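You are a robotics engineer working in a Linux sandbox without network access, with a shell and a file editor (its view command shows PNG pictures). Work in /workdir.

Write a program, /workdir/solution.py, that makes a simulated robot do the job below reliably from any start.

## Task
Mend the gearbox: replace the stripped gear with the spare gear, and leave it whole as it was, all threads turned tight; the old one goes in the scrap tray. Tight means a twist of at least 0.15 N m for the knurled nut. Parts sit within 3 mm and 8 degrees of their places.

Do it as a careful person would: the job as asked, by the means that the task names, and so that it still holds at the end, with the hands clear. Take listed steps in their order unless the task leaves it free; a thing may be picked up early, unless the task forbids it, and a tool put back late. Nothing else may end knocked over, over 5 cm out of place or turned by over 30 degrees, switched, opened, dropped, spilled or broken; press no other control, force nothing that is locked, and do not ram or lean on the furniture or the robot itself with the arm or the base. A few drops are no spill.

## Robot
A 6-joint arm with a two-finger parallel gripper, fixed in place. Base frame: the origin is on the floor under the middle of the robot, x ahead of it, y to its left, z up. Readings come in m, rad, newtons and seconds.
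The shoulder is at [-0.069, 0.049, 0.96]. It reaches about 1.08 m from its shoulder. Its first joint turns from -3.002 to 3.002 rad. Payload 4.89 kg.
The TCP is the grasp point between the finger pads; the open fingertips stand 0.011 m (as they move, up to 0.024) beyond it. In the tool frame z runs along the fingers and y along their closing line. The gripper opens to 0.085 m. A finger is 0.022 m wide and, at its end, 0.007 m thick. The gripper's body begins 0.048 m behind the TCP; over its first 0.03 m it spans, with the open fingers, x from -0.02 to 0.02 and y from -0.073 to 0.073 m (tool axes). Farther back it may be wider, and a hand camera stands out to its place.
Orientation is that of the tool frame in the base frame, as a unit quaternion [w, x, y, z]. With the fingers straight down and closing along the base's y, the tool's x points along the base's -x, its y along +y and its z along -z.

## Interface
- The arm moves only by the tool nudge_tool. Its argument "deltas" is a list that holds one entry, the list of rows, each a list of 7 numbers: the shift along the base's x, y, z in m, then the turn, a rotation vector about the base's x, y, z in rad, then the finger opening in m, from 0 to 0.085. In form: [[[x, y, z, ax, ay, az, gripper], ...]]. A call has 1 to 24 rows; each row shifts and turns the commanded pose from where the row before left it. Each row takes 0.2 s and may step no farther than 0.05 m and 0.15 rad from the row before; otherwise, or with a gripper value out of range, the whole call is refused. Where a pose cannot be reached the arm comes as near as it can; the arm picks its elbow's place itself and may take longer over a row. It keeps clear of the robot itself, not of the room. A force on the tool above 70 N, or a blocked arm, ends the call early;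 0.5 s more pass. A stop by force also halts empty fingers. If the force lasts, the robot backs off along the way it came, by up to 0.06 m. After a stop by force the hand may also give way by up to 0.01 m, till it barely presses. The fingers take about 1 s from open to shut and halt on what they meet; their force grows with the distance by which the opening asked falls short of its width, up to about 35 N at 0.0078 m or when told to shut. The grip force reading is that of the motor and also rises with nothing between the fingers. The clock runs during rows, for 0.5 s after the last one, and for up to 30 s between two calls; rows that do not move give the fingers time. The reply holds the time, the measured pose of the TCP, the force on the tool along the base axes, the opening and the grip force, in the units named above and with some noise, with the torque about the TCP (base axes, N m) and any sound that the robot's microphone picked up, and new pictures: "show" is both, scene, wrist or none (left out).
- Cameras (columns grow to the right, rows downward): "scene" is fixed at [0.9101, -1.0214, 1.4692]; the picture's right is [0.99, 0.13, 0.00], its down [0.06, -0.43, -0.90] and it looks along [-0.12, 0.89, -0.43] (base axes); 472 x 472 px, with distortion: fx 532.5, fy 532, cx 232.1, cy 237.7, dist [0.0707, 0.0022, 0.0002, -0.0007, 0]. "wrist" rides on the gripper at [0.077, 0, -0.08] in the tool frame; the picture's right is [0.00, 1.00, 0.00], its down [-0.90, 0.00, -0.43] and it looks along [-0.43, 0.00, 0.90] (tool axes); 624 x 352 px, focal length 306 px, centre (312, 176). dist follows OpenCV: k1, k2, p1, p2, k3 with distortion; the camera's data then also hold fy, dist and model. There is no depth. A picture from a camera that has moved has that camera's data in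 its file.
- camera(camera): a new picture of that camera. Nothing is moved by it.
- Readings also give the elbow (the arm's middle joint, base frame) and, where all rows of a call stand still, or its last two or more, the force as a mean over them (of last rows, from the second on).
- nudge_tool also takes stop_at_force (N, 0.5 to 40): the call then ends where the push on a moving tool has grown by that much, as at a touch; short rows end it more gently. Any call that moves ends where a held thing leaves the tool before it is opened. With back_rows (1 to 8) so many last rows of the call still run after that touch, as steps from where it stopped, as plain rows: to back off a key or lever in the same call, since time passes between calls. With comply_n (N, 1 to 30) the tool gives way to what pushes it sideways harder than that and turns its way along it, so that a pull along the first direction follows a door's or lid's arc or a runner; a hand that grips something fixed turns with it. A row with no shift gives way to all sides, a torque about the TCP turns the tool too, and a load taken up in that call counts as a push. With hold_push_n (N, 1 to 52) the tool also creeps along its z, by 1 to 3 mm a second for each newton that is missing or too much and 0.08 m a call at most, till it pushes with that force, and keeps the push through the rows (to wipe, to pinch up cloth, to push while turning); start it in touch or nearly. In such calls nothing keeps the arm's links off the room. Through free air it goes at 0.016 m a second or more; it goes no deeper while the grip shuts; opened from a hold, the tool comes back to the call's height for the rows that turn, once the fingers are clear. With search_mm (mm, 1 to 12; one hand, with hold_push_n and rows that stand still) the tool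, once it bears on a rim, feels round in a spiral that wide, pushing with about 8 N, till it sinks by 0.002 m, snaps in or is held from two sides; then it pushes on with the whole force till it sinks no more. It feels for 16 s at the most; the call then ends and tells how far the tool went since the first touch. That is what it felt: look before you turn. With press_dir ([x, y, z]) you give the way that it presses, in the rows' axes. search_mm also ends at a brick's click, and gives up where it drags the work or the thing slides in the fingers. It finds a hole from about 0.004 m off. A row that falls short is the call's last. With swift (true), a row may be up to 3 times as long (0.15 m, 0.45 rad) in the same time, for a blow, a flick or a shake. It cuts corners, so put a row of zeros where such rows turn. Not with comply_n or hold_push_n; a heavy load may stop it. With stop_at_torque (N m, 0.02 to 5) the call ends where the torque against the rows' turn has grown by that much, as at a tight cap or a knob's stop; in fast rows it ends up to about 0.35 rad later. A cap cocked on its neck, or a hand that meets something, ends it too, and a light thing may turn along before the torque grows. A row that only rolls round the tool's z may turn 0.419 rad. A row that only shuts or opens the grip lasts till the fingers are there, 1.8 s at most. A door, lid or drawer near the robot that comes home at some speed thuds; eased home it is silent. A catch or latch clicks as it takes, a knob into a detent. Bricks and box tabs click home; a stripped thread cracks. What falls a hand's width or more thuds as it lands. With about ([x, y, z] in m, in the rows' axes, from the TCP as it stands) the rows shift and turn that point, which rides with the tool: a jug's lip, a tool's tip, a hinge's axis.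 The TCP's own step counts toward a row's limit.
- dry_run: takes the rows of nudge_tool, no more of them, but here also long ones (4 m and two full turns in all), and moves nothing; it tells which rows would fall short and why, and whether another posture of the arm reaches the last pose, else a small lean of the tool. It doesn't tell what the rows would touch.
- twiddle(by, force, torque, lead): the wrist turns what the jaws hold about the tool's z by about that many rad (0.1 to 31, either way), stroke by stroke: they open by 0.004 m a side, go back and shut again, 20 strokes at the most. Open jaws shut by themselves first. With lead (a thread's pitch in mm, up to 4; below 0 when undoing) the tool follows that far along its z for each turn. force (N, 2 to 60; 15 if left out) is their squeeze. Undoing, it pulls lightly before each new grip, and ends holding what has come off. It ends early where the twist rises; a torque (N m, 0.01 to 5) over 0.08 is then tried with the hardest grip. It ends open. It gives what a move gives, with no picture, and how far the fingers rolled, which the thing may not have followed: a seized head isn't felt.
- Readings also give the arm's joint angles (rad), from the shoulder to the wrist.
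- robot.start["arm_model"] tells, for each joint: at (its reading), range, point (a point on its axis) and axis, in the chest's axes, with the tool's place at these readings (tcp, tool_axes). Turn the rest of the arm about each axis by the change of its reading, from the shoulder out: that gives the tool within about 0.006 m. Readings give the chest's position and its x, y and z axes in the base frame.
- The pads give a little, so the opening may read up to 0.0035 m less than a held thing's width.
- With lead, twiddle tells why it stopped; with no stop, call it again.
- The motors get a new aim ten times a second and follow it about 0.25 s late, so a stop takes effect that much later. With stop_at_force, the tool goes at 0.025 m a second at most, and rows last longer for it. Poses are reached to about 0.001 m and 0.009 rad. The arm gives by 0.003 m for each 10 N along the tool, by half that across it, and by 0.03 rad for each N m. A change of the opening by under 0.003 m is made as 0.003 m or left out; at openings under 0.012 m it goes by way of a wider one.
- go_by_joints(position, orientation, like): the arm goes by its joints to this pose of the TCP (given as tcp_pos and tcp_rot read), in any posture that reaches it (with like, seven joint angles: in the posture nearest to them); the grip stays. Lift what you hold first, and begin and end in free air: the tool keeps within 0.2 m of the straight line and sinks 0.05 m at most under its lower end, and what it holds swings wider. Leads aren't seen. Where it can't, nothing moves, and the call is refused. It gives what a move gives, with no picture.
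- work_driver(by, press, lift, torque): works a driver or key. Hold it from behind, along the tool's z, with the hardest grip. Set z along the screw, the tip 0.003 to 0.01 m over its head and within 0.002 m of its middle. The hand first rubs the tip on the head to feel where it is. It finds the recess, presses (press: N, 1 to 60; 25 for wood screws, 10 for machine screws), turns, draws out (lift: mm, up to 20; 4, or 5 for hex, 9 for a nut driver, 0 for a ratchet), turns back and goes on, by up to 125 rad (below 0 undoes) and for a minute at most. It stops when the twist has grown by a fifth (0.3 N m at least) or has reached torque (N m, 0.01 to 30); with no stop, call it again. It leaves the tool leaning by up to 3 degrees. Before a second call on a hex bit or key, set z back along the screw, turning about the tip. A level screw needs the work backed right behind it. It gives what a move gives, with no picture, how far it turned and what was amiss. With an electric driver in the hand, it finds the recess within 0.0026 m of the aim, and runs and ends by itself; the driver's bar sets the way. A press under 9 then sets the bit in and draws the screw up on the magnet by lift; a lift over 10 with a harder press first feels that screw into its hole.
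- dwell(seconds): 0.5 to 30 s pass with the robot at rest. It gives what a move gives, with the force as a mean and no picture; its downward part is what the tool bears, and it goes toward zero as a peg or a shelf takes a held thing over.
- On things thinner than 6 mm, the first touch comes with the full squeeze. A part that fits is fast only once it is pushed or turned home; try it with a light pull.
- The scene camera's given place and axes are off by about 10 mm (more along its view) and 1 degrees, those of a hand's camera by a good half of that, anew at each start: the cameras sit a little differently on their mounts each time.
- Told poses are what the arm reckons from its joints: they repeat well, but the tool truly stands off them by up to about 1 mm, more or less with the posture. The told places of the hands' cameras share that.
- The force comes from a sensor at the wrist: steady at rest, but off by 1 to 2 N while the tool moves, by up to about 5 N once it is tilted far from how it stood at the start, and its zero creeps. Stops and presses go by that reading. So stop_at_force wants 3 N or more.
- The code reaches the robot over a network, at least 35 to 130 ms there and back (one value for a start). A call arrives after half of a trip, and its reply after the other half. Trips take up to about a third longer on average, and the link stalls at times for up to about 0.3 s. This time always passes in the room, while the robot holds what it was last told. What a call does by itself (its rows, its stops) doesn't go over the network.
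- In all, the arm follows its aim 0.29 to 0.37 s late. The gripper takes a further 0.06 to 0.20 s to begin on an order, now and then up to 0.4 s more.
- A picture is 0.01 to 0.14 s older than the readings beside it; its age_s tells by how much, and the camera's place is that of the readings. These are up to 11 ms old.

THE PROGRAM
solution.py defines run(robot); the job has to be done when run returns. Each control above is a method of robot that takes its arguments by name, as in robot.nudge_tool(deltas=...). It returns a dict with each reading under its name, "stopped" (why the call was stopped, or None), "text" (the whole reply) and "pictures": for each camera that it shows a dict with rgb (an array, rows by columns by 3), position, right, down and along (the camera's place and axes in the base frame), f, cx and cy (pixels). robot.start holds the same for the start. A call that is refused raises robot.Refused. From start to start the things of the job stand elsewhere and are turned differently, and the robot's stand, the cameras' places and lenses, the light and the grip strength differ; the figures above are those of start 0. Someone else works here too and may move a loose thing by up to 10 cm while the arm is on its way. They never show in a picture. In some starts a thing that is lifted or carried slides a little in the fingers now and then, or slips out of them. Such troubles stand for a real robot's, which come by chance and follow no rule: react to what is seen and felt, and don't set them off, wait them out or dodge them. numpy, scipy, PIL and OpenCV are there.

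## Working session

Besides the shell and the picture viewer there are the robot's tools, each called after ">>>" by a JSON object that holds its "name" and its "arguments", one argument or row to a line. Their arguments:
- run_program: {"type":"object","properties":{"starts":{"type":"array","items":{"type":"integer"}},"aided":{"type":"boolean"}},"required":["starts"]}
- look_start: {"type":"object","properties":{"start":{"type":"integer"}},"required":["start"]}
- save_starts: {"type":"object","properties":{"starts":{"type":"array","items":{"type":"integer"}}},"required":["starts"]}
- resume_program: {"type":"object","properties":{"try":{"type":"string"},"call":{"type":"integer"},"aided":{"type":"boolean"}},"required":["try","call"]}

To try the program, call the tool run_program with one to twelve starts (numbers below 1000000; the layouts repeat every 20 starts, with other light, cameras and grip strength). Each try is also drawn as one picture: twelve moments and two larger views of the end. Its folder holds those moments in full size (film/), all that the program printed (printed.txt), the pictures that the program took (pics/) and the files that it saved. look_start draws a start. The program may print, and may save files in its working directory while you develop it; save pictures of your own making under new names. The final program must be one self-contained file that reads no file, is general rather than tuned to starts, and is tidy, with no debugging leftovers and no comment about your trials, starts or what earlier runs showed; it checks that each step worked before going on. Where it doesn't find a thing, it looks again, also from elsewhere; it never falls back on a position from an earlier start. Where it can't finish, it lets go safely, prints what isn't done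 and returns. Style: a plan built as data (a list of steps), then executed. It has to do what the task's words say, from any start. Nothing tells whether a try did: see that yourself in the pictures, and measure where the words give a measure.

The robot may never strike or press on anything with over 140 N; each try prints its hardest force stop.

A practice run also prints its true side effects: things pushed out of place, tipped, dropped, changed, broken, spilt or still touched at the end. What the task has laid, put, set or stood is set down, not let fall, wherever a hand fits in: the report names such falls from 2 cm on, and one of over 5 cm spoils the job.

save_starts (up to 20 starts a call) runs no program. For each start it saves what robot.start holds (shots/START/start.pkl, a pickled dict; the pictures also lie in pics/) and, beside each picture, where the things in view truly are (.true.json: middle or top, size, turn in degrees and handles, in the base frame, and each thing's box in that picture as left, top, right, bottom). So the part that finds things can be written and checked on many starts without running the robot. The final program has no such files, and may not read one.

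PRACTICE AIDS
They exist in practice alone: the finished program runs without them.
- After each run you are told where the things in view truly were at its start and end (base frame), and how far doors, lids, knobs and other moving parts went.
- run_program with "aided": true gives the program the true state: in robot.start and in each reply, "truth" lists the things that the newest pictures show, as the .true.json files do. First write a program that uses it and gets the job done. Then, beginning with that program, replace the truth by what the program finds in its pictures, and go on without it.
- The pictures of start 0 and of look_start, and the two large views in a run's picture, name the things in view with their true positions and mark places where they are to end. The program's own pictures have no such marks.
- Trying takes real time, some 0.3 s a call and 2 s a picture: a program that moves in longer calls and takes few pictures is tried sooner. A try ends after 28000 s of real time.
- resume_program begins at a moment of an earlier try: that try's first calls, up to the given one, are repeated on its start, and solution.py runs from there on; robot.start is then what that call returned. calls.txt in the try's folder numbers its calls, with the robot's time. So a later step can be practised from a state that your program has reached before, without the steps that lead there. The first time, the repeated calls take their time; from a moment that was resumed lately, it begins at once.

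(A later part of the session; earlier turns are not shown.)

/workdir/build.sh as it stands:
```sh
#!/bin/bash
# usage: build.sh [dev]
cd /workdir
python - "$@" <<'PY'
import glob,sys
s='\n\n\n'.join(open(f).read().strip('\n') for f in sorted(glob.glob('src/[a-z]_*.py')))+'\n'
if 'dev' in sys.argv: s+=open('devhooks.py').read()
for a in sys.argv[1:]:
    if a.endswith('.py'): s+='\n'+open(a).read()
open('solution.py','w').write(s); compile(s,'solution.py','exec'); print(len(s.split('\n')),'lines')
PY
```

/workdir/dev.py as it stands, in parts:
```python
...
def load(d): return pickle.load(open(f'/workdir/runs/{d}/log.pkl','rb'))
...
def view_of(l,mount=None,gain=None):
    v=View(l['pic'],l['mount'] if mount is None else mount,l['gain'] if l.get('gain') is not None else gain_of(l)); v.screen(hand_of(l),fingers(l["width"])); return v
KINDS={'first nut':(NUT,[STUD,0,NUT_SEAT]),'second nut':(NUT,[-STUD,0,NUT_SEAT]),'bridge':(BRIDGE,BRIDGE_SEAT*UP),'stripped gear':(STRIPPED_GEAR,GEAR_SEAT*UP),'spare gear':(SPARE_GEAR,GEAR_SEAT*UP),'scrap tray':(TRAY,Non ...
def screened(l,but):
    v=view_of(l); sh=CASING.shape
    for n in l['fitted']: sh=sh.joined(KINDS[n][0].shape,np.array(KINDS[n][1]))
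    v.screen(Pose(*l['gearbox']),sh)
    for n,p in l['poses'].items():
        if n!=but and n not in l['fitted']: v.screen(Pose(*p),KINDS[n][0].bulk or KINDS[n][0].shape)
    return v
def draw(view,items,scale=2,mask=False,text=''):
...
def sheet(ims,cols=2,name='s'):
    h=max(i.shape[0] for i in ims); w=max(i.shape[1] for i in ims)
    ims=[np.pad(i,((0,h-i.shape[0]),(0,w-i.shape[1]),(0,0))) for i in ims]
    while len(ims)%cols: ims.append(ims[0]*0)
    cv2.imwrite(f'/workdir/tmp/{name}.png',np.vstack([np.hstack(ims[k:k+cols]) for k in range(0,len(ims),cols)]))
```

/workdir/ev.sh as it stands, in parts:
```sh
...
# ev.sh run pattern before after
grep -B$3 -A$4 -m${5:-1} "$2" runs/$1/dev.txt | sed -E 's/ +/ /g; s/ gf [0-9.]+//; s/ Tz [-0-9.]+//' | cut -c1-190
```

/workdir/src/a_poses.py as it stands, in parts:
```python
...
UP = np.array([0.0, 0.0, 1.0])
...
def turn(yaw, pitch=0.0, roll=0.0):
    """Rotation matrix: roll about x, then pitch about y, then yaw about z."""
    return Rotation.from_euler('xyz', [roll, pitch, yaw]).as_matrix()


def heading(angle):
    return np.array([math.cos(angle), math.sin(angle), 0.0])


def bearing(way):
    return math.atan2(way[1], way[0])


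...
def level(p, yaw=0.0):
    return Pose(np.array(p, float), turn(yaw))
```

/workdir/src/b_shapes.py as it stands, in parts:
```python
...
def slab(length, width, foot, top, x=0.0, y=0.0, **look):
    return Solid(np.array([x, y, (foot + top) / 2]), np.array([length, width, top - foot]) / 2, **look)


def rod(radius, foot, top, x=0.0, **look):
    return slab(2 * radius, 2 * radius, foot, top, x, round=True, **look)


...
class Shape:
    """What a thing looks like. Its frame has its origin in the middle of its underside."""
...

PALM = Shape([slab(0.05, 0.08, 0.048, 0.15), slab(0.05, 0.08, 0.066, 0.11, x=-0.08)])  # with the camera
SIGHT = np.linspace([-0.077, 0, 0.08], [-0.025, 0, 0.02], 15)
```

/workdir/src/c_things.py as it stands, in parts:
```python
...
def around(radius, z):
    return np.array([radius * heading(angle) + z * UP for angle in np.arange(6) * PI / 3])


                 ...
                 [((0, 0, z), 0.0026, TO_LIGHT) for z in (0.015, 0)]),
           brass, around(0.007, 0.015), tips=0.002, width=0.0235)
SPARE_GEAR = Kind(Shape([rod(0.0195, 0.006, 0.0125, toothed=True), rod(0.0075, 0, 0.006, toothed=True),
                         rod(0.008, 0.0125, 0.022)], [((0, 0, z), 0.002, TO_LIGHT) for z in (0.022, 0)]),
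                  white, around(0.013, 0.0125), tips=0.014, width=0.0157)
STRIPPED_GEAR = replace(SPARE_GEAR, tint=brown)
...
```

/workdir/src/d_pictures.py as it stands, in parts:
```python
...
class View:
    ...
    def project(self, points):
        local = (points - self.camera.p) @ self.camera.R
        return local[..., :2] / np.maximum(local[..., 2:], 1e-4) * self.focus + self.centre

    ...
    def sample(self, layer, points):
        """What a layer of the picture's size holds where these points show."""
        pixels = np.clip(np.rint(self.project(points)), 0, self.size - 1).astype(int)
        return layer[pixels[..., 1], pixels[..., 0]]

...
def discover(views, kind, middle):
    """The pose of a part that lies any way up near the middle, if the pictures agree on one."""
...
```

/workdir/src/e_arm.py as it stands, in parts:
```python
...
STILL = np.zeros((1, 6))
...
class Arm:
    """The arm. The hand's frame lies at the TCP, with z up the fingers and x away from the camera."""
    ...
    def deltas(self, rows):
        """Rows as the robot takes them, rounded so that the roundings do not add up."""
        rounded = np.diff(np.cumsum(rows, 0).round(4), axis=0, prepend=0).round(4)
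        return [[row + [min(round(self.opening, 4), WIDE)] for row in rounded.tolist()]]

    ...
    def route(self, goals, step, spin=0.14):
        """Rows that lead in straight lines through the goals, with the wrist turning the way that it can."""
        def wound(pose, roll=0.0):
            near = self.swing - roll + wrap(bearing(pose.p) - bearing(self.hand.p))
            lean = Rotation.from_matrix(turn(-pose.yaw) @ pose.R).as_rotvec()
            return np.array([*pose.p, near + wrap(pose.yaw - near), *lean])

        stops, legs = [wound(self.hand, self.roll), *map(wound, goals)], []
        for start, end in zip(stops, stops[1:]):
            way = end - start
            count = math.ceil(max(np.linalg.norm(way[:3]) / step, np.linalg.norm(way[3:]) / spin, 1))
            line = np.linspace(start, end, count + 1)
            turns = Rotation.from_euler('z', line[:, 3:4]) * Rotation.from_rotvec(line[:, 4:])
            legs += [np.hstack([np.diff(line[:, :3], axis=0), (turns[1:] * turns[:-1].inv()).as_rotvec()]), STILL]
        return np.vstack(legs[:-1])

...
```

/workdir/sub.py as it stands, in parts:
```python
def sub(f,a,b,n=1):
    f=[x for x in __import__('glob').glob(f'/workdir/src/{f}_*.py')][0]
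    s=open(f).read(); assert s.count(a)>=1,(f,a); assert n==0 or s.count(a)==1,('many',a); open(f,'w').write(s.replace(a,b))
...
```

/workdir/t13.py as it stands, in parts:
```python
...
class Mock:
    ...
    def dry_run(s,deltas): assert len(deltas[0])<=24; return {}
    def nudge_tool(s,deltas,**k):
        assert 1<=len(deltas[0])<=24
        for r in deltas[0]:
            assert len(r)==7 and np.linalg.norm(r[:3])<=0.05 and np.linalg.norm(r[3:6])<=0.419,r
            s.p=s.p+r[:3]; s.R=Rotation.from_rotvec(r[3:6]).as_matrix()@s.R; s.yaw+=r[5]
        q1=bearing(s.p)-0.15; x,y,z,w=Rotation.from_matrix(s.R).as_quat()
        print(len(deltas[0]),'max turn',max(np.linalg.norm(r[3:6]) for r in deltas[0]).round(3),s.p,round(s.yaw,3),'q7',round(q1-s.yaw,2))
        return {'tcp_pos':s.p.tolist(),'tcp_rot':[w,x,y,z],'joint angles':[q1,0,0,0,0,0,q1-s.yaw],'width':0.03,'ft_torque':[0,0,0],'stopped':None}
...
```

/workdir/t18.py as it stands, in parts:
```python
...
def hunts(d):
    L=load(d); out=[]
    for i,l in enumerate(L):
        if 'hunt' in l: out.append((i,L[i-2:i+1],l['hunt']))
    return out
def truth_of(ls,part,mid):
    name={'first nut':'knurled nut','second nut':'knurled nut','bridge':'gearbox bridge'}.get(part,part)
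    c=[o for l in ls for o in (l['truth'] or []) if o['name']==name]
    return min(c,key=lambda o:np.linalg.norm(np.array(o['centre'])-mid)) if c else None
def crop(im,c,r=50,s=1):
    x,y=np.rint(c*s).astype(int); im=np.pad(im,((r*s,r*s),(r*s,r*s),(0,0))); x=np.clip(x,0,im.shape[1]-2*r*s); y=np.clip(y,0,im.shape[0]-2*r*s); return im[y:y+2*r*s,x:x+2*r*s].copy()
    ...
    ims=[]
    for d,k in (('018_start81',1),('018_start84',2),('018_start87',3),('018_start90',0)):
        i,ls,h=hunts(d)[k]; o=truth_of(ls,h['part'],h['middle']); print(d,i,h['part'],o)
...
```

View /workdir/tmp/s.png

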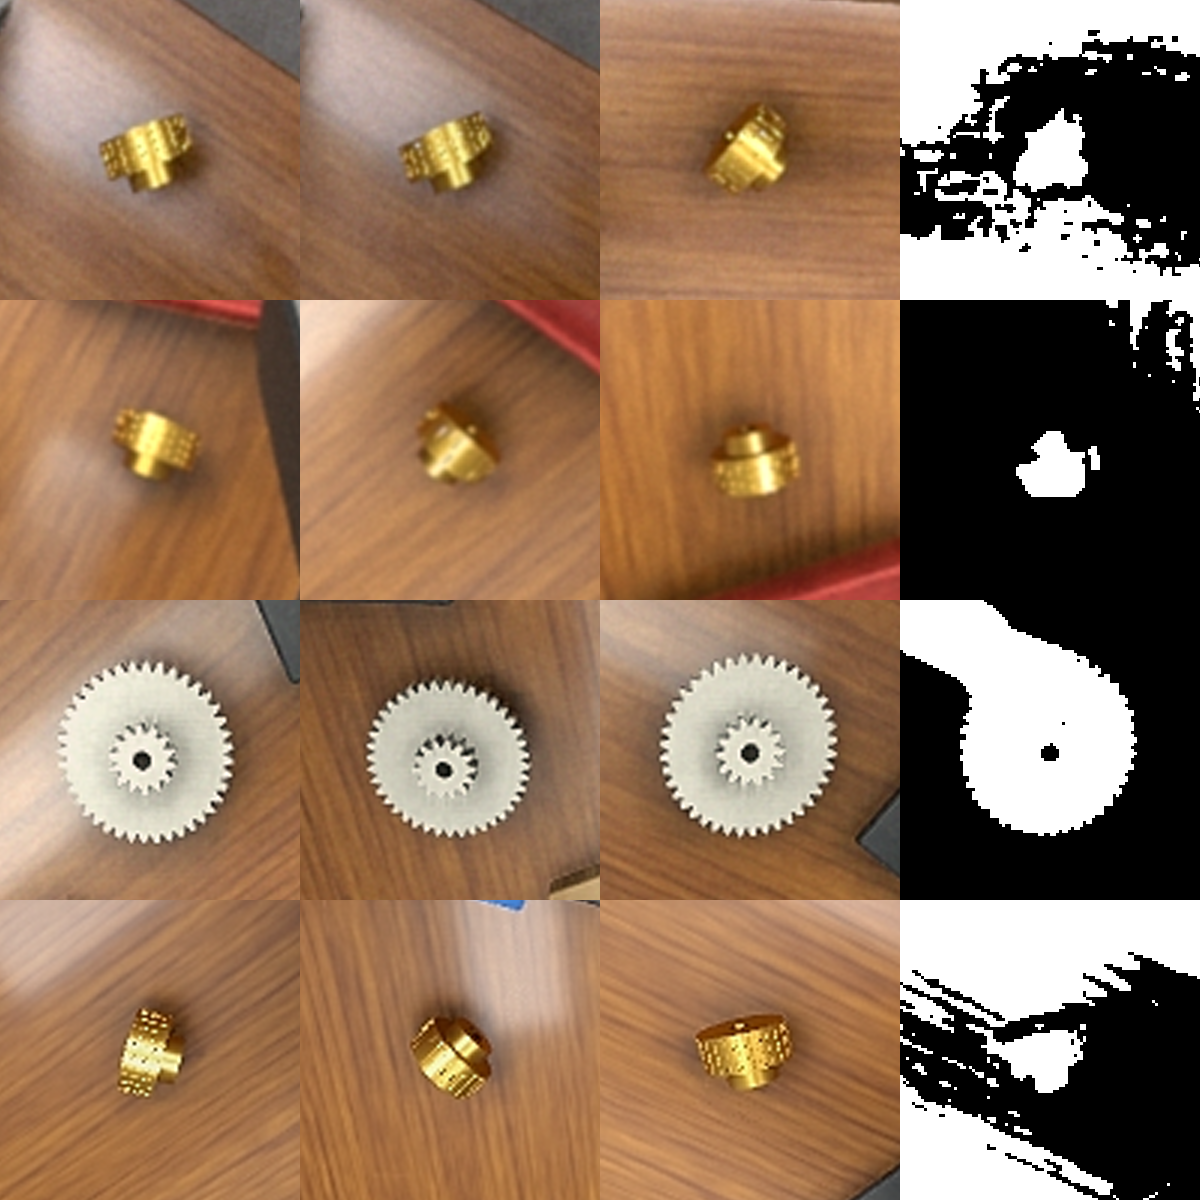

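```bash
cd /workdir && sed -n '/DISCOVER/,/SETBACK it is out/p' runs/018_start81/dev.txt | head -40 | sed -E 's/ +/ /g; s/ gf [0-9.]+//; s/ Tz [-0-9.]+//' | cut -c1-200; grep -n "" runs/018_start81/calls.txt | sed -n '120,175p' | cut -c1-160
```

```text
[167.8] DISCOVER first nut at [708.0, 515.6, 750.4] [0.5, 0.47, 0.46] [0.41] -> ([709.7, 519.4, 758.0], 'tilt', 179) 19.1s
[191.8] travel<travel<stand_up<take [718.1, 517.2, 914.1] q7 -2.436 w 0.0596 F [0.1, -0.1, 1.3] 
[197.0] feel<reach_round<stand_up<take [717.2, 516.7, 807.0] q7 -2.433 w 0.0377 F [1.0, -0.2, 1.0] 
[199.0] feel<reach_round<stand_up<take [718.4, 516.9, 777.9] q7 -2.433 w 0.0377 F [0.1, 0.2, 1.3] 
[200.0] settle<reach_round<stand_up<take [717.4, 516.5, 776.8] q7 -2.436 w 0.0377 F [0.7, 0.0, 1.0] 
[201.0] settle<reach_round<stand_up<take [717.8, 517.8, 777.9] q7 -2.433 w 0.0377 F [0.3, 0.1, 1.0] 
[202.0] settle<reach_round<stand_up<take [717.5, 516.5, 777.4] q7 -2.436 w 0.0377 F [0.7, 0.1, 1.0] 
[203.4] open<shut<lift<stand_up [717.5, 516.4, 777.5] q7 -2.436 w 0.0237 F [0.8, 0.1, 1.0] 
[206.0] feel<lift<stand_up<take [717.4, 516.4, 803.2] q7 -2.436 w 0.0237 F [0.0, -0.1, 0.5] 
[211.2] travel<travel<set_down<put_aside [723.6, 438.3, 918.0] q7 -1.162 w 0.0237 F [-2.3, 1.1, -0.2] 
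[216.8] feel<set_down<put_aside<stand_up [723.5, 438.5, 811.2] q7 -1.166 w 0.0237 F [-3.0, 0.6, 0.0] stopped in row 24: the force on the tool changed by as much as was ask
[220.0] travel<travel<set_down<put_aside [758.3, 384.8, 916.0] q7 -0.908 w 0.0237 F [-2.5, 0.5, 0.2] 
[225.6] feel<set_down<put_aside<stand_up [759.0, 384.8, 800.6] q7 -0.909 w 0.0237 F [-1.9, 0.6, 0.7] 
[226.6] feel<set_down<put_aside<stand_up [759.1, 384.8, 795.5] q7 -0.909 w 0.0237 F [-2.1, 0.8, 0.8] 
[231.5] feel<set_down<put_aside<stand_up [759.6, 384.6, 775.4] q7 -0.909 w 0.0237 F [-1.8, 0.7, 1.7] stopped in row 21: the force on the tool changed by as much as was ask
[232.9] open<let_go<set_down<put_aside [759.6, 384.6, 775.5] q7 -0.916 w 0.0385 F [-2.0, 0.7, 1.3] 
[235.2] travel<travel<let_go<set_down [759.6, 384.3, 913.7] q7 -0.923 w 0.0385 F [-1.5, 0.8, 0.4] 
[239.4] travel<travel<look_from<hunt [744.7, 375.6, 914.4] q7 -0.764 w 0.0603 F [-1.5, 0.7, 1.2] 
[240.4] picture<look<look_from<hunt [744.3, 375.2, 914.1] q7 -0.763 w 0.0603 F [-1.3, 1.0, 1.3] 
[240.4] LOOK 16 look_from<hunt<stand_up<take 
[240.4] TRUE knurled nut (0.75, 0.368, 0.762) -171.0 90 
[240.4] TRUE insulating tape (1.046, 0.623, 0.759) -45.0 0 
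[240.4] SETBACK it is out of reach
[259.7] DISCOVER first nut at [760.9, 374.6, 750.4] [0.12, 0.12, 0.11] [0.05] -> None 12.3s
[275.5] travel<travel<look_from<hunt [810.3, 461.3, 920.7] q7 0.354 w 0.0603 F [-0.3, 0.1, -0.4] 
[276.5] picture<look<look_from<hunt [810.7, 460.9, 920.6] q7 0.351 w 0.0603 F [-0.5, 0.2, -0.3] 
[276.5] LOOK 20 look_from<hunt<stand_up<take 
[279.1] travel<travel<look_from<hunt [810.7, 460.8, 920.5] q7 1.456 w 0.0603 F [-0.6, 0.5, 0.0] 
[280.1] picture<look<look_from<hunt [810.8, 460.8, 920.7] q7 1.456 w 0.0603 F [-0.6, 0.6, -0.1] 
[280.1] LOOK 21 look_from<hunt<stand_up<take 
[280.1] TRUE white wire offcut (1.053, 0.568, 0.751) None None 
[284.3] travel<travel<look_from<hunt [810.8, 461.3, 919.8] q7 -0.749 w 0.0603 F [-0.3, 0.6, -0.3] 
[285.3] picture<look<look_from<hunt [810.8, 461.3, 919.8] q7 -0.747 w 0.0603 F [-0.5, 0.7, -0.3] 
[285.3] LOOK 22 look_from<hunt<stand_up<take 
[285.3] DISCOVER first nut at [810.9, 461.2, 750.4] [0.24, 0.21, 0.19] [0.04] -> None 18.4s
[307.5] travel<travel<look_from<hunt [710.4, 461.4, 921.2] q7 0.379 w 0.0603 F [-0.5, 0.5, 0.1] 
[308.5] picture<look<look_from<hunt [710.8, 461.1, 920.7] q7 0.377 w 0.0603 F [-0.2, 0.6, 0.4] 
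[308.5] LOOK 23 look_from<hunt<stand_up<take 
[311.1] travel<travel<look_from<hunt [710.8, 461.1, 920.9] q7 1.482 w 0.0603 F [-0.3, 0.9, -0.2] 
[312.1] picture<look<look_from<hunt [710.8, 461.2, 920.9] q7 1.48 w 0.0603 F [-0.6, 0.7, -0.2] 
120:120 233.0 s dry_run
121:121 233.2 s dry_run
122:122 235.2 s nudge_tool
123:123 235.3 s dry_run
124:124 235.4 s dry_run
125:125 235.6 s dry_run
126:126 235.7 s dry_run
127:127 235.8 s dry_run
128:128 236.0 s dry_run
129:129 236.1 s dry_run
130:130 236.2 s dry_run
131:131 236.3 s dry_run
132:132 236.5 s dry_run
133:133 236.6 s dry_run
134:134 236.8 s dry_run
135:135 236.9 s dry_run
136:136 237.0 s dry_run
137:137 237.2 s dry_run
138:138 237.3 s dry_run
139:139 237.4 s dry_run
140:140 237.5 s dry_run
141:141 237.7 s dry_run
142:142 237.8 s dry_run
143:143 237.9 s dry_run
144:144 238.1 s dry_run
145:145 239.4 s nudge_tool
146:146 240.4 s nudge_tool
147:147 240.7 s dry_run
148:148 240.8 s dry_run
149:149 241.0 s dry_run
150:150 241.1 s dry_run
151:151 241.2 s dry_run
152:152 241.3 s dry_run
153:153 241.5 s dry_run
154:154 241.6 s dry_run
155:155 241.7 s dry_run
156:156 241.9 s dry_run
157:157 242.0 s dry_run
158:158 242.1 s dry_run
159:159 242.2 s dry_run
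160:160 242.4 s dry_run
161:161 242.5 s dry_run
162:162 242.6 s dry_run
163:163 242.8 s dry_run
164:164 242.9 s dry_run
165:165 243.0 s dry_run
166:166 243.1 s dry_run
167:167 243.3 s dry_run
168:168 243.4 s dry_run
169:169 243.5 s dry_run
170:170 243.6 s dry_run
171:171 243.8 s dry_run
172:172 243.9 s dry_run
173:173 244.0 s dry_run
174:174 244.2 s dry_run
175:175 244.3 s dry_run
```

View /workdir/runs/018_start81/film.png

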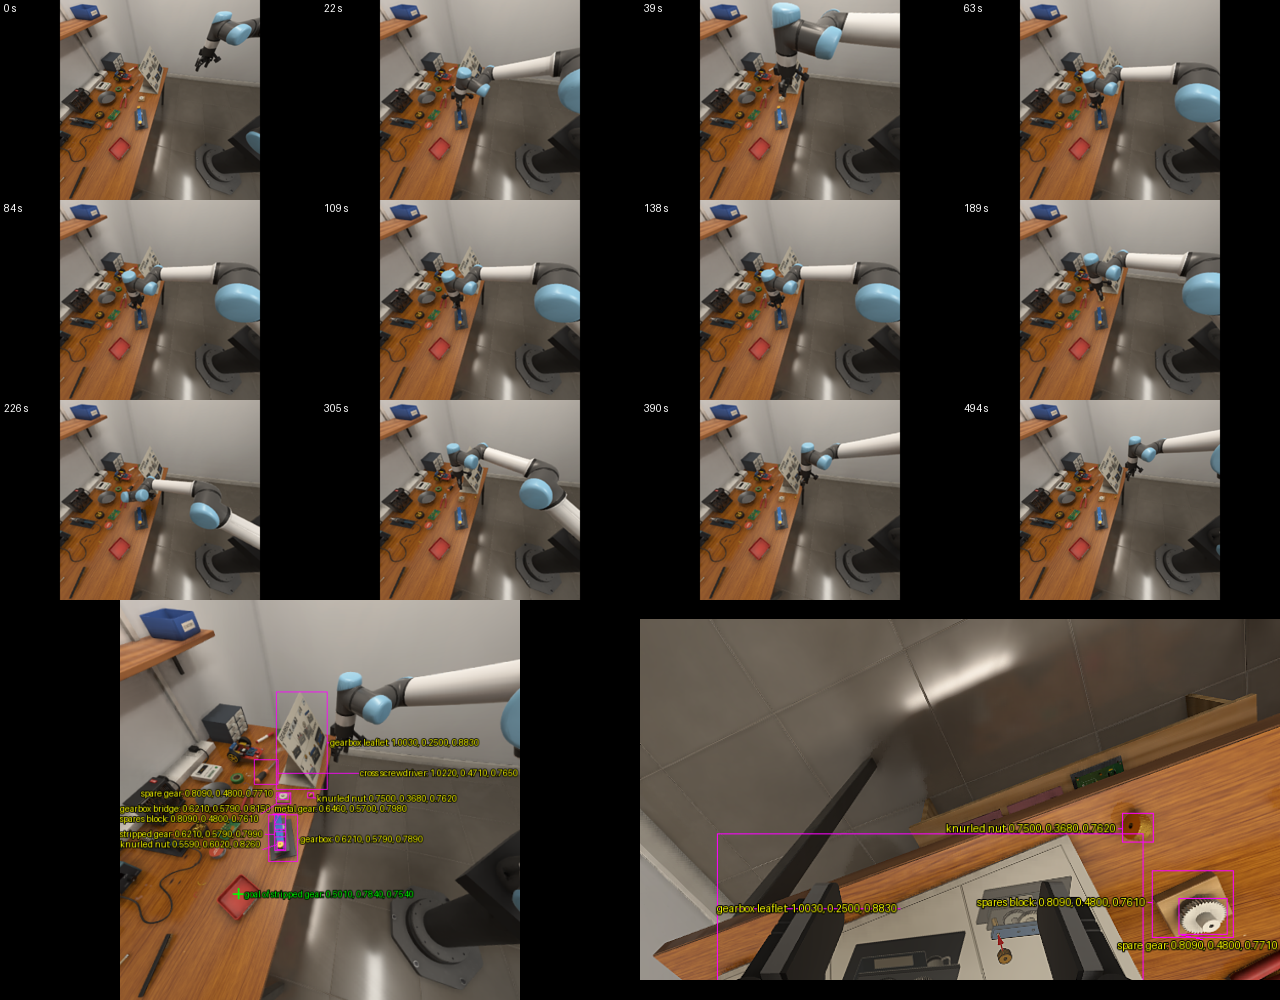

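```bash
cd /workdir && sed -n '100,122p' runs/018_start81/calls.txt; cat > solution.py <<'EOF'
import numpy as np
def run(robot):
    s=robot.start; print(s['tcp_pos'],s['tcp_rot'],s['joint angles'],s['force'])
    r=robot.nudge_tool(deltas=[[[0,0,0,0,0,0,0.0]]],show='both'); print(r['text'])
EOF
cat > tmp/probe2.py <<'EOF'
def run(robot):
    s=robot.start; print(s['tcp_pos'],s['tcp_rot'],s['joint angles'],s['force'])
    robot.start['arm_model']={'point':[[0.06,0,0]]}
    arm=Arm(robot); print('yaw',arm.hand.yaw,'tilt',arm.hand.tilt, arm.hand.R)
    r=robot.nudge_tool(deltas=arm.deltas(STILL),show='both')
    place=np.array([.7609,.3746,.7504]); g=np.array([.621,.579,.75]); away=bearing(place-g+0.2*heading(bearing(g)))
    for sw in (0,-1.1,1.1):
        goal=level(place+0.17*UP,away+sw); rows=arm.route([goal],1.0,1.0); print(rows.round(3))
        print(robot.dry_run(deltas=arm.deltas(rows)))
        rows=arm.route([goal],0.04); print(robot.dry_run(deltas=arm.deltas(rows)))
EOF
```

```text
100 188.8 s dry_run
101 191.8 s nudge_tool
102 197.0 s nudge_tool
103 199.0 s nudge_tool
104 200.0 s nudge_tool
105 201.0 s nudge_tool
106 202.0 s nudge_tool
107 203.4 s nudge_tool
108 206.0 s nudge_tool
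109 206.5 s dry_run
110 206.7 s dry_run
111 211.2 s nudge_tool
112 216.8 s nudge_tool
113 217.3 s dry_run
114 217.4 s dry_run
115 220.0 s nudge_tool
116 225.6 s nudge_tool
117 226.6 s nudge_tool
118 231.5 s nudge_tool
119 232.9 s nudge_tool
120 233.0 s dry_run
121 233.2 s dry_run
122 235.2 s nudge_tool
```

>>> {"name": "resume_program", "arguments": {
  "try": "018_start81",
  "call": 112,
  "aided": true
}}

```text
start 81: the program ran to its end; ended at 218 s after 1 calls; force stops 0; side effects: gb cover is still touched; gb nut1 is still touched; picture: runs/019_start81/film.png
truly, at the start (base frame, m): gearbox middle [0.621, 0.579, 0.789], turned -20.0 degrees; metal gear middle [0.646, 0.57, 0.798], turned -20.0 degrees; spare gear middle [0.809, 0.48, 0.771], turned -34.0 degrees; gearbox bridge middle [0.621, 0.579, 0.815], turned -20.0 degrees; knurled nut middle [0.559, 0.602, 0.826], turned -20.0 degrees; knurled nut middle [0.683, 0.557, 0.826], turned -20.0 degrees; stripped gear middle [0.621, 0.579, 0.799], turned -20.0 degrees; scrap top [0.501, 0.784, 0.754], turned -68.0 degrees
truly, at the end (base frame, m): gearbox middle [0.621, 0.579, 0.789], turned -20.0 degrees; spare gear middle [0.809, 0.48, 0.771], turned -34.0 degrees; gearbox bridge middle [0.621, 0.579, 0.815], turned -20.0 degrees; knurled nut middle [0.559, 0.602, 0.826], turned -20.0 degrees; knurled nut middle [0.73, 0.423, 0.799], turned 2.0 degrees; stripped gear middle [0.621, 0.579, 0.799], turned -20.0 degrees; scrap top [0.501, 0.784, 0.754], turned -68.0 degrees; spares block middle [0.809, 0.48, 0.761], turned -34.0 degrees; pliers middle [0.877, 0.619, 0.758], turned -28.0 degrees; cross screwdriver middle [1.022, 0.471, 0.765], turned -56.0 degrees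; lamp circuit board middle [0.774, 0.746, 0.761], turned -54.0 degrees; gearbox leaflet middle [1.003, 0.25, 0.883], turned -42.0 degrees; solder reel middle [0.7, 0.806, 0.761], turned -45.0 degrees; insulating tape middle [1.046, 0.623, 0.759], turned -45.0 degrees; steel parts dish middle [0.968, 0.743, 0.772], turned -45.0 degrees; scrap tray middle [0.501, 0.784, 0.762], turned -68.0 degrees
truly, parts that move: brass wool slides from 0 (shut) to 12 (open) mm: -0 at the start, -0 to -0 on the way, -0 at the end
[0.7236, 0.4386, 0.8112] [0.256, 0.742, -0.474, 0.399] [0.663, 1.143, 0.0, 0.843, 1.649, 2.52, -1.166] [-3.0, 0.6, 0.0]
time_s: 217.7
tcp_pos: [0.7232, 0.4389, 0.8111]
tcp_rot: [0.257, 0.741, -0.476, 0.398]
force: [-1.5, -0.3, 0.4]
mean force: [-1.73, -0.3, 0.46]
ft_torque: [0.0, -0.14, 0.2]
width: 0.0237
grip_force: 33.4
joint angles: [0.663, 1.145, 0.0, 0.841, 1.646, 2.519, -1.161]
elbow: [0.3609, 0.2441, 1.1359]
joints allow a turn about the tool's z of: [4.189, -1.92]
chest position: [-0.0002, -0.0, 0.9599]
chest axes: [[1.0, 0.0, 0.0], [0.0, 1.0, 0.0], [0.0, 0.0, 1.0]]
```

```bash
cd /workdir && ls runs/019_start81/pics runs/019_start81/film; python - <<'EOF'
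import cv2,glob,numpy as np
a=cv2.imread(sorted(glob.glob('runs/019_start81/pics/*scene.png'))[-1]); b=cv2.imread(sorted(glob.glob('runs/019_start81/pics/*wrist.png'))[-1])
c=cv2.resize(a[130:330,130:380],None,fx=4,fy=4,interpolation=cv2.INTER_CUBIC)
b=np.pad(b,((0,0),(0,1000-624),(0,0)))
cv2.imwrite('tmp/s.png',np.vstack([c,b]))
EOF
```

```text
runs/019_start81/film:
00_0s.png
01_17s.png
02_28s.png
03_45s.png
04_63s.png
05_78s.png
06_97s.png
07_109s.png
08_138s.png
09_167s.png
10_199s.png
11_218s.png

runs/019_start81/pics:
141_scene.json
141_scene.png
141_wrist.json
141_wrist.png
```

View /workdir/tmp/s.png

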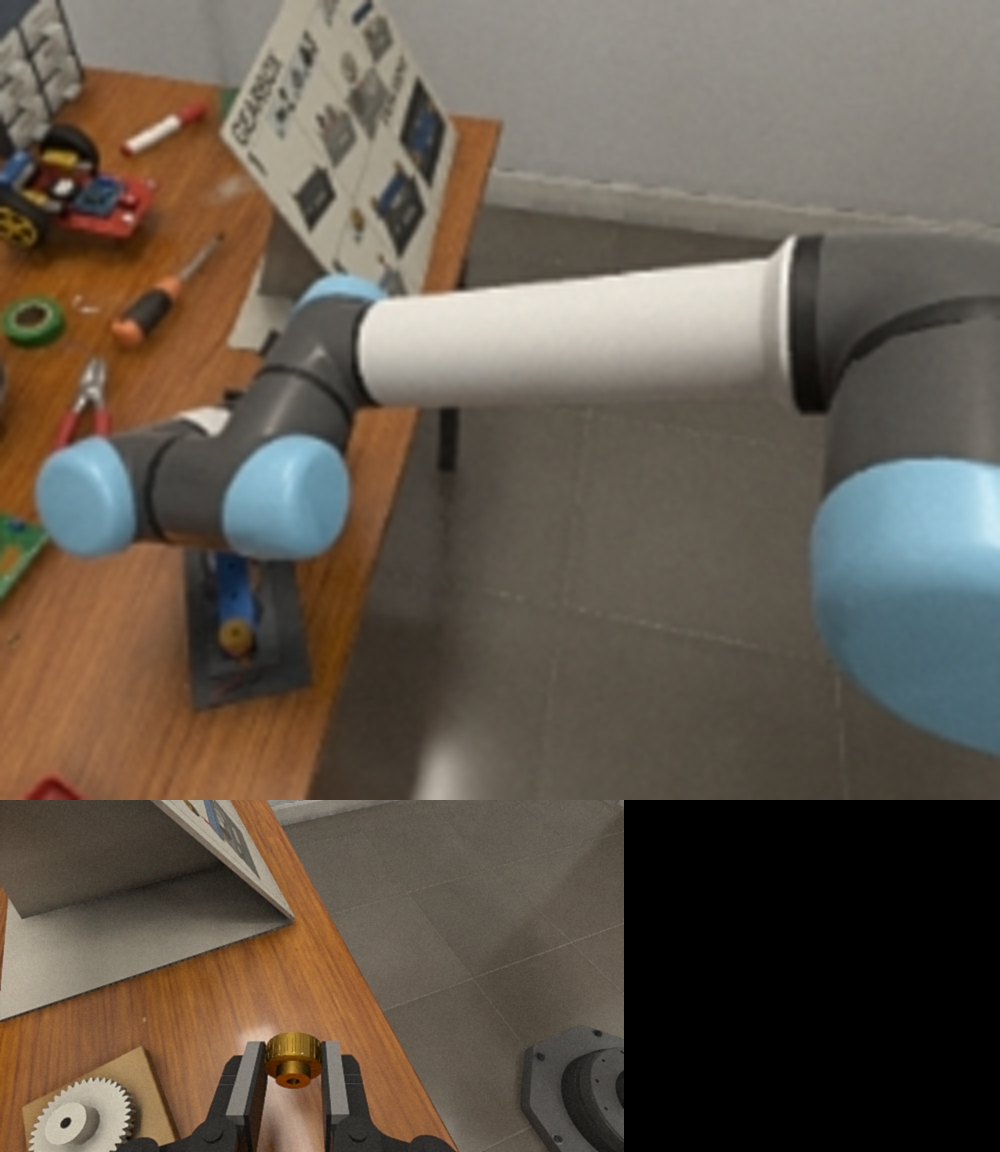

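```bash
cd /workdir && ./build.sh tmp/probe2.py
```

```text
1355 lines
```

>>> {"name": "resume_program", "arguments": {
  "try": "018_start81",
  "call": 122,
  "aided": true
}}

```text
start 81: the program ran to its end; ended at 237 s after 7 calls; force stops 0; side effects: none; picture: runs/020_start81/film.png
truly, at the start (base frame, m): gearbox middle [0.621, 0.579, 0.789], turned -20.0 degrees; metal gear middle [0.646, 0.57, 0.798], turned -20.0 degrees; spare gear middle [0.809, 0.48, 0.771], turned -34.0 degrees; gearbox bridge middle [0.621, 0.579, 0.815], turned -20.0 degrees; knurled nut middle [0.559, 0.602, 0.826], turned -20.0 degrees; knurled nut middle [0.683, 0.557, 0.826], turned -20.0 degrees; stripped gear middle [0.621, 0.579, 0.799], turned -20.0 degrees; scrap top [0.501, 0.784, 0.754], turned -68.0 degrees
truly, at the end (base frame, m): gearbox middle [0.621, 0.579, 0.789], turned -20.0 degrees; metal gear middle [0.646, 0.57, 0.798], turned -20.0 degrees; spare gear middle [0.809, 0.48, 0.771], turned -34.0 degrees; gearbox bridge middle [0.621, 0.579, 0.815], turned -20.0 degrees; knurled nut middle [0.559, 0.602, 0.826], turned -20.0 degrees; knurled nut middle [0.768, 0.371, 0.762], turned 9.0 degrees; stripped gear middle [0.621, 0.579, 0.799], turned -20.0 degrees; scrap top [0.501, 0.784, 0.754], turned -68.0 degrees; spares block middle [0.809, 0.48, 0.761], turned -34.0 degrees; gearbox leaflet middle [1.003, 0.25, 0.883], turned -42.0 degrees; pliers middle [0.877, 0.619, 0.758], turned -28.0 degrees; lamp circuit board middle [0.774, 0.746, 0.761], turned -54.0 degrees; insulating tape middle [1.046, 0.623, 0.759], turned -45.0 degrees; steel parts dish middle [0.968, 0.743, 0.772], turned -45.0 degrees
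 0.761], 'size': [0.09, 0.06, 0.022], 'yaw': -54.0, 'tilt': 0, 'foot_top_z': [0.75, 0.772]}, {'name': 'insulating tape', 'centre': [1.046, 0.623, 0.759], 'size': [0.062, 0.062, 0.019], 'yaw': -45.0, 'tilt': 0, 'foot_top_z': [0.75, 0.769]}, {'name': 'steel parts dish', 'centre': [0.968, 0.743, 0.772], 'size': [0.15, 0.146, 0.043], 'yaw': -45.0, 'tilt': 0, 'foot_top_z': [0.75, 0.793]}], 'pictures': {}}
{'stopped': None, 'text': 'every row is in reach', 'every row is in reach': '', 'truth': [{'name': 'gearbox', 'centre': [0.621, 0.579, 0.789], 'size': [0.17, 0.096, 0.078], 'yaw': -20.0, 'tilt': 0, 'foot_top_z': [0.75, 0.828]}, {'name': 'metal gear', 'centre': [0.646, 0.57, 0.798], 'size': [0.039, 0.039, 0.021], 'yaw': -20.0, 'tilt': 0, 'foot_top_z': [0.788, 0.809]}, {'name': 'spare gear', 'centre': [0.809, 0.48, 0.771], 'size': [0.039, 0.039, 0.022], 'yaw': -34.0, 'tilt': 0, 'foot_top_z': [0.76, 0.782]}, {'name': 'gearbox bridge', 'centre': [0.621, 0.579, 0.815], 'size': [0.152, 0.026, 0.008], 'yaw': -20.0, 'tilt': 0, 'foot_top_z': [0.811, 0.819]}, {'name': 'knurled nut', 'centre': [0.559, 0.602, 0.826], 'size': [0.024, 0.024, 0.015], 'yaw': -20.0, 'tilt': 0, 'foot_top_z': [0.819, 0.834]}, {'name': 'knurled nut', 'centre': [0.768, 0.371, 0.762], 'size': [0.024, 0.024, 0.015], 'yaw': 9.0, 'tilt': 90, 'foot_top_z': [0.745, 0.778]}, {'name': 'stripped gear', 'centre': [0.621, 0.579, 0.799], 'size': [0.039, 0.039, 0.022], 'yaw': -20.0, 'tilt': 0, 'foot_top_z': [0.788, 0.81]}, {'name': 'scrap', 'top': [0.501, 0.784, 0.754], 'size': [0.094, 0.094], 'yaw': -68.0}, {'name': 'spares block', 'centre': [0.809, 0.48, 0.761], 'size': [0.06, 0.06, 0.022], 'yaw': -34.0, 'tilt': 0, 'foot_top_z': [0.75, 0.772]}, {'name': 'gearbox leaflet', 'centre': [1.003, 0.25, 0.883], 'size': [0.42, 0.193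, 0.265], 'yaw': -42.0, 'tilt': 0, 'foot_top_z': [0.75, 1.015]}, {'name': 'pliers', 'centre': [0.877, 0.619, 0.758], 'size': [0.173, 0.04, 0.016], 'yaw': -28.0, 'tilt': 1, 'foot_top_z': [0.748, 0.767], 'handles': [[0.845, 0.645, 0.757]]}, {'name': 'lamp circuit board', 'centre': [0.774, 0.746, 0.761], 'size': [0.09, 0.06, 0.022], 'yaw': -54.0, 'tilt': 0, 'foot_top_z': [0.75, 0.772]}, {'name': 'insulating tape', 'centre': [1.046, 0.623, 0.759], 'size': [0.062, 0.062, 0.019], 'yaw': -45.0, 'tilt': 0, 'foot_top_z': [0.75, 0.769]}, {'name': 'steel parts dish', 'centre': [0.968, 0.743, 0.772], 'size': [0.15, 0.146, 0.043], 'yaw': -45.0, 'tilt': 0, 'foot_top_z': [0.75, 0.793]}], 'pictures': {}}
```

```bash
cd /workdir && sed -E "s/'truth': .*//" runs/020_start81/printed.txt | cut -c1-420
```

```text
[0.7599, 0.385, 0.9136] [0.304, 0.674, -0.567, 0.363] [0.569, 1.203, 0.0, 0.408, 1.084, 2.45, -0.923] [-1.7, 0.8, 0.5]
yaw 1.7438070513295232 tilt 0.9865059997829928 [[-0.09343867 -0.98506925 -0.14459523]
 [ 0.54363918 -0.17214861  0.82147507]
 [-0.83410171 -0.00185009  0.55160758]]
[[ 0.    -0.003  0.002  0.331 -0.052 -0.653]
 [ 0.    -0.003  0.002  0.23  -0.243 -0.653]
 [ 0.    -0.003  0.002  0.033 -0.333 -0.653]]
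{'stopped': None, 'text': 'would fall short: row 1, 2, 3 (row 1: joint 3 at its end (1 is at the shoulder); short by 0.003 m and 0.576 rad; another posture of the arm reaches the last pose)', 'would fall short': 'row 1, 2, 3 (row 1: joint 3 at its end (1 is at the shoulder); short by 0.003 m and 0.576 rad; another posture of the arm reaches the last pose)', 
{'stopped': None, 'text': 'would fall short: row 2, 3, 4, 5, 6, 7, 8, 9, 10, 11, 12, 14, 15, 16 (row 2: joint 3 at its end (1 is at the shoulder); short by 0.002 m and 0.14 rad; another posture of the arm reaches the last pose)', 'would fall short': 'row 2, 3, 4, 5, 6, 7, 8, 9, 10, 11, 12, 14, 15, 16 (row 2: joint 3 at its end (1 is at the shoulder); short by 0.002 m and 0.14 rad; another posture of the arm reaches t
[[ 0.    -0.003  0.002  0.247 -0.053 -0.765]
 [ 0.    -0.003  0.002  0.141 -0.21  -0.765]
 [ 0.    -0.003  0.002 -0.045 -0.249 -0.765]
 [ 0.    -0.003  0.002 -0.205 -0.148 -0.765]]
{'stopped': None, 'text': 'would fall short: row 1, 2, 3, 4 (row 1: joint 3 at its end (1 is at the shoulder); short by 0.003 m and 0.681 rad; another posture of the arm reaches the last pose)', 'would fall short': 'row 1, 2, 3, 4 (row 1: joint 3 at its end (1 is at the shoulder); short by 0.003 m and 0.681 rad; another posture of the arm reaches the last pose)', 
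{'stopped': None, 'text': 'would fall short: row 2, 3, 4, 5, 6, 7, 8, 9, 10, 11, 12, 13, 14, 15, 16, 17, 18, 19, 20, 21, 22, 23, 24 (row 2: joint 3 at its end (1 is at the shoulder); short by 0.001 m and 0.122 rad; another posture of the arm reaches the last pose)', 'would fall short': 'row 2, 3, 4, 5, 6, 7, 8, 9, 10, 11, 12, 13, 14, 15, 16, 17, 18, 19, 20, 21, 22, 23, 24 (row 2: joint 3 at its end (1 is at the shoul
[[ 0.    -0.005  0.003  0.497 -0.022 -0.429]
 [ 0.001 -0.005  0.003  0.44  -0.231 -0.429]]
{'stopped': None, 'text': 'every row is in reach', 'every row is in reach': '', 
{'stopped': None, 'text': 'every row is in reach', 'every row is in reach': '', 
```

```bash
cd /workdir && cp -r src old/src_018 && cat sub.py && python - <<'EOF'
from sub import *
sub('e',"lean = Rotation.from_matrix(turn(-pose.yaw) @ pose.R).as_rotvec()","lean = Rotation.from_matrix(pose.R @ turn(-pose.yaw)).as_rotvec()")
sub('e',"turns = Rotation.from_euler('z', line[:, 3:4]) * Rotation.from_rotvec(line[:, 4:])","turns = Rotation.from_rotvec(line[:, 4:]) * Rotation.from_euler('z', line[:, 3:4])")
sub('b',"PALM = Shape([slab(0.05, 0.08, 0.048, 0.15), slab(0.05, 0.08, 0.066, 0.11, x=-0.08)])  # with the camera",
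 "PALM = Shape([slab(0.05, 0.08, 0.048, 0.08), slab(0.05, 0.08, 0.066, 0.11, x=-0.08),  # the second is the camera\n              *(rod(0.056, foot, foot + 0.02) for foot in (0.08, 0.12, 0.16))])")
sub('c',"brass, around(0.007, 0.015)","brass, around(0.006, 0.011)")
sub('c',"white, around(0.013, 0.0125)","white, around(0.013, 0.01)")
EOF
cat > t19.py <<'EOF'
from t18 import *
import t18
def half(l):
    l=dict(l); p=dict(l['pic']); p['rgb']=cv2.resize(np.asarray(p['rgb']),None,fx=0.5,fy=0.5,interpolation=cv2.INTER_AREA); p['rgb']=cv2.GaussianBlur(p['rgb'],(0,0),0.5)
    for k in ('f','fy','cx','cy'):
        if k in p: p[k]=p[k]/2
    l['pic']=p; return l
_rate=t18.rate; R=[]
def rate(*a):
    m=_rate(*a); R.append(m); return m
t18.rate=rate
ims=[]
cases=[('018_start81',1),('018_start84',2),('018_start90',0),('018_start81',0),('018_start84',0),('018_start81',2),('018_start81',6),('018_start87',3),('018_start87',2)]
for d,k in cases[int(sys.argv[1]):int(sys.argv[2])]:
    i,ls,h=hunts(d)[k]; o=truth_of(ls,h['part'],h['middle']); kind=KINDS[h['part']][0]
    if 'gear' in h['part']:
        ls=[half(l) for l in ls]; kind=replace(kind,shape=Shape([replace(s,toothed=False) for s in kind.shape.solids],kind.shape.bores))
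    views=[screened(l,h['part']) for l in ls]; R.clear(); t=time.time()
    p=discover(views,replace(kind,sure=0.02),h['middle'])
    top=np.sort(np.reshape(R,(-1,3)).mean(1))[::-1]
    print(d,k,h['part'],o and (o['centre'],o['tilt']),'->',p and (p(kind.shape.corners).mean(0)*1000,round(math.degrees(p.tilt))),top[:5],round(time.time()-t),flush=True)
    if p:
        for v in views: ims.append(crop(draw(v,[(kind.shape,p)],3),v.project(p(kind.shape.solids[0].middle)),33,3))
sheet(ims,6,'s'+sys.argv[1])
EOF
(timeout 500 python t19.py 0 4 > tmp/a.txt 2>&1 &) ; timeout 500 python t19.py 4 9; cat tmp/a.txt
```

```text
def sub(f,a,b,n=1):
    f=[x for x in __import__('glob').glob(f'/workdir/src/{f}_*.py')][0]
    s=open(f).read(); assert s.count(a)>=1,(f,a); assert n==0 or s.count(a)==1,('many',a); open(f,'w').write(s.replace(a,b))
def between(f,a,b,new):
    f=[x for x in __import__('glob').glob(f'/workdir/src/{f}_*.py')][0]
    s=open(f).read(); i=s.index(a); j=s.index(b,i+1) if b else len(s); open(f,'w').write(s[:i]+new+s[j:])
018_start84 0 first nut ([0.768, 0.329, 0.757], 0) -> (array([768.69, 329.54, 757.38]), 7) [0.59 0.59 0.59 0.59 0.58] 61
018_start81 2 first nut ([0.75, 0.368, 0.762], 90) -> (array([810.83, 454.58, 764.06]), 45) [0.24 0.19 0.18 0.18 0.15] 54
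018_start81 6 first nut ([0.75, 0.368, 0.762], 90) -> (array([796.86, 495.32, 768.63]), 161) [0.18 0.14 0.1  0.1  0.1 ] 53
018_start87 3 spare gear ([0.773, 0.259, 0.761], 180) -> (array([773.63, 258.01, 762.53]), 179) [0.45 0.45 0.45 0.44 0.44] 13
018_start87 2 stripped gear ([0.607, 0.478, 0.761], 0) -> (array([607.85, 477.42, 762.01]), 174) [0.4  0.39 0.39 0.39 0.38] 15
018_start81 1 first nut ([0.75, 0.368, 0.762], 90) -> (array([754.28, 364.92, 770.84]), 93) [0.12 0.12 0.11 0.11 0.1 ] 39
018_start84 2 second nut ([0.635, 0.561, 0.762], 90) -> (array([572.24, 515.36, 771.43]), 68) [0.1  0.09 0.09 0.08 0.08] 34
018_start90 0 first nut ([0.697, 0.398, 0.762], 90) -> (array([698.68, 398.87, 760.9 ]), 90) [0.19 0.14 0.14 0.12 0.09] 49
018_start81 0 first nut ([0.709, 0.519, 0.757], 180) -> (array([709.65, 519.44, 758.05]), 179) [0.5  0.47 0.46 0.45 0.44] 52
```

```bash
cd /workdir && cat > t20.py <<'EOF'
from t18 import *
ims=[]
for d,k in (('018_start81',1),('018_start84',2),('018_start90',0),('018_start81',0),('018_start87',0)):
    i,ls,h=hunts(d)[k]; o=truth_of(ls,h['part'],h['middle'])
    for l in ls[1:]:
        v=view_of(l); c=v.project(np.array(o['centre'])); r,g,b=cv2.split(cv2.GaussianBlur(v.rgb,(0,0),0.8))
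        ims.append(crop(draw(v,[],3),c,33,3))
        for m in ((1-b/(g+1))*255, ((g>0.72*r)&(g-b>0.3*r)|(b<0.33*g))*255.):
            ims.append(crop(cv2.resize(np.clip(m,0,255).astype(np.uint8),None,fx=3,fy=3,interpolation=0)[:,:,None].repeat(3,2),c,33,3))
sheet(ims,6)
EOF
python t20.py
```

```text
(no output)
```

View /workdir/tmp/s.png

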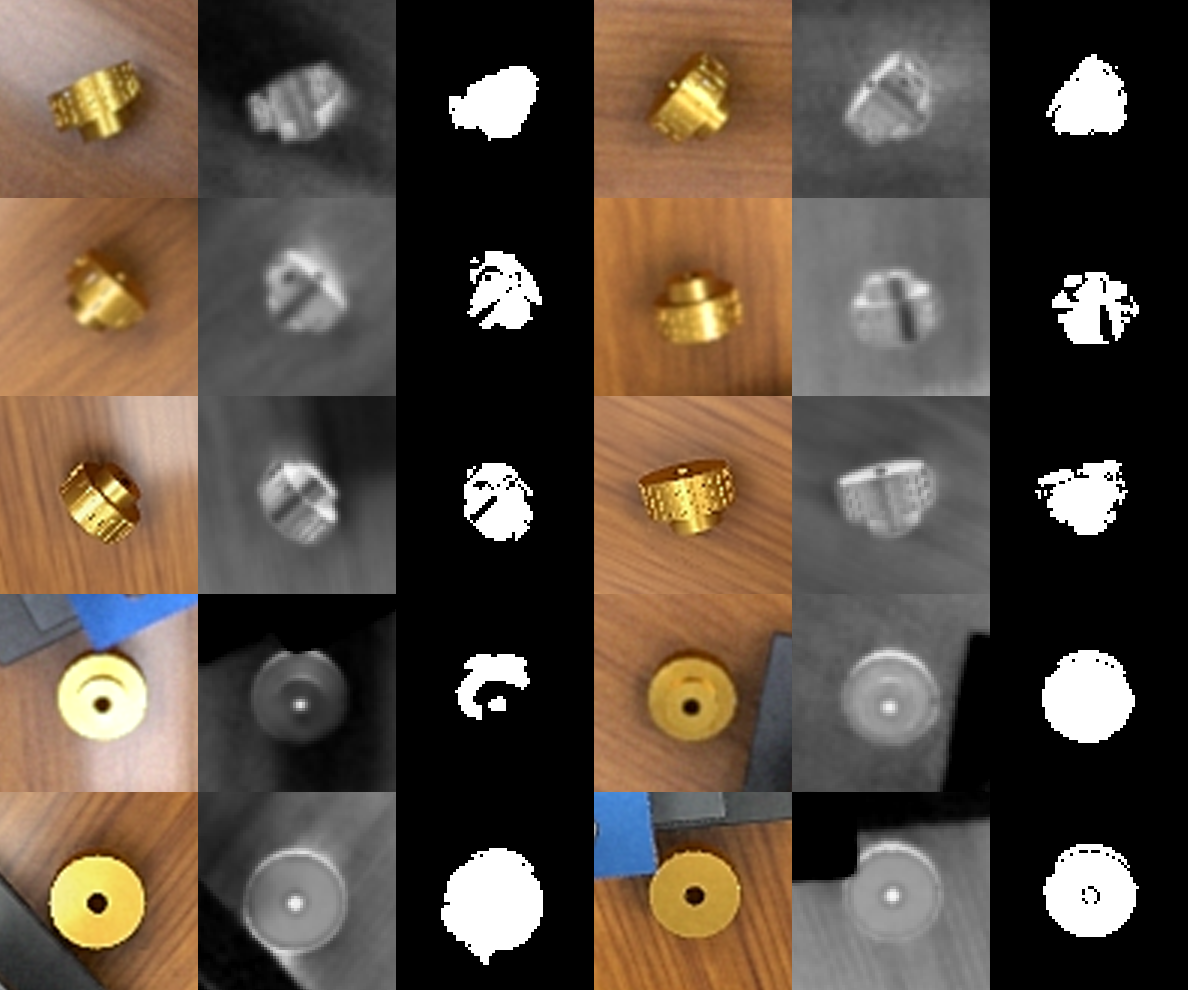

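```bash
cd /workdir && cat > t21.py <<'EOF'
from t18 import *
ims=[]
i,ls,h=hunts('018_start87')[2]; o=truth_of(ls,h['part'],h['middle']); items=[(l,o) for l in ls]
for d in sorted(glob.glob('runs/01[67]*')):
    for l in load(d[5:]):
        if l['tag'].startswith('scrap') :
            o=[o for o in l['truth'] if o['name']=='stripped gear']
            if o: items.append((l,o[0])); break
for l,o in items[:12]:
    v=view_of(l); c=v.project(np.array(o['centre'])); r,g,b=cv2.split(cv2.GaussianBlur(v.rgb,(0,0),0.8))
    px=v.sample(v.rgb,np.array(o['centre'])+around(0.012,0.001)); m=np.median(px,0); print(m,(m/m[0]).round(2))
    ims.append(crop(draw(v,[],2),c,50,2))
    for m in ((g/r-0.6)*800,(b/r-0.2)*400):
        ims.append(crop(cv2.resize(np.clip(m,0,255).astype(np.uint8),None,fx=2,fy=2,interpolation=0)[:,:,None].repeat(3,2),c,50,2))
sheet(ims,6)
EOF
python t21.py
```

```text
[133.43  91.52  54.71] [1.   0.69 0.41]
[146.96 101.79  64.41] [1.   0.69 0.44]
[149.86 102.26  63.09] [1.   0.68 0.42]
[158.22 105.86  66.12] [1.   0.67 0.42]
[159.22 111.08  69.66] [1.   0.7  0.44]
[160.9  110.41  71.76] [1.   0.69 0.45]
[151.5  102.59  64.66] [1.   0.68 0.43]
[187.74 132.97  84.6 ] [1.   0.71 0.45]
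[134.23  90.59  54.09] [1.   0.67 0.4 ]
[163.42 111.05  64.  ] [1.   0.68 0.39]
[145.98 100.22  62.8 ] [1.   0.69 0.43]
[145.52  97.06  55.42] [1.   0.67 0.38]
```

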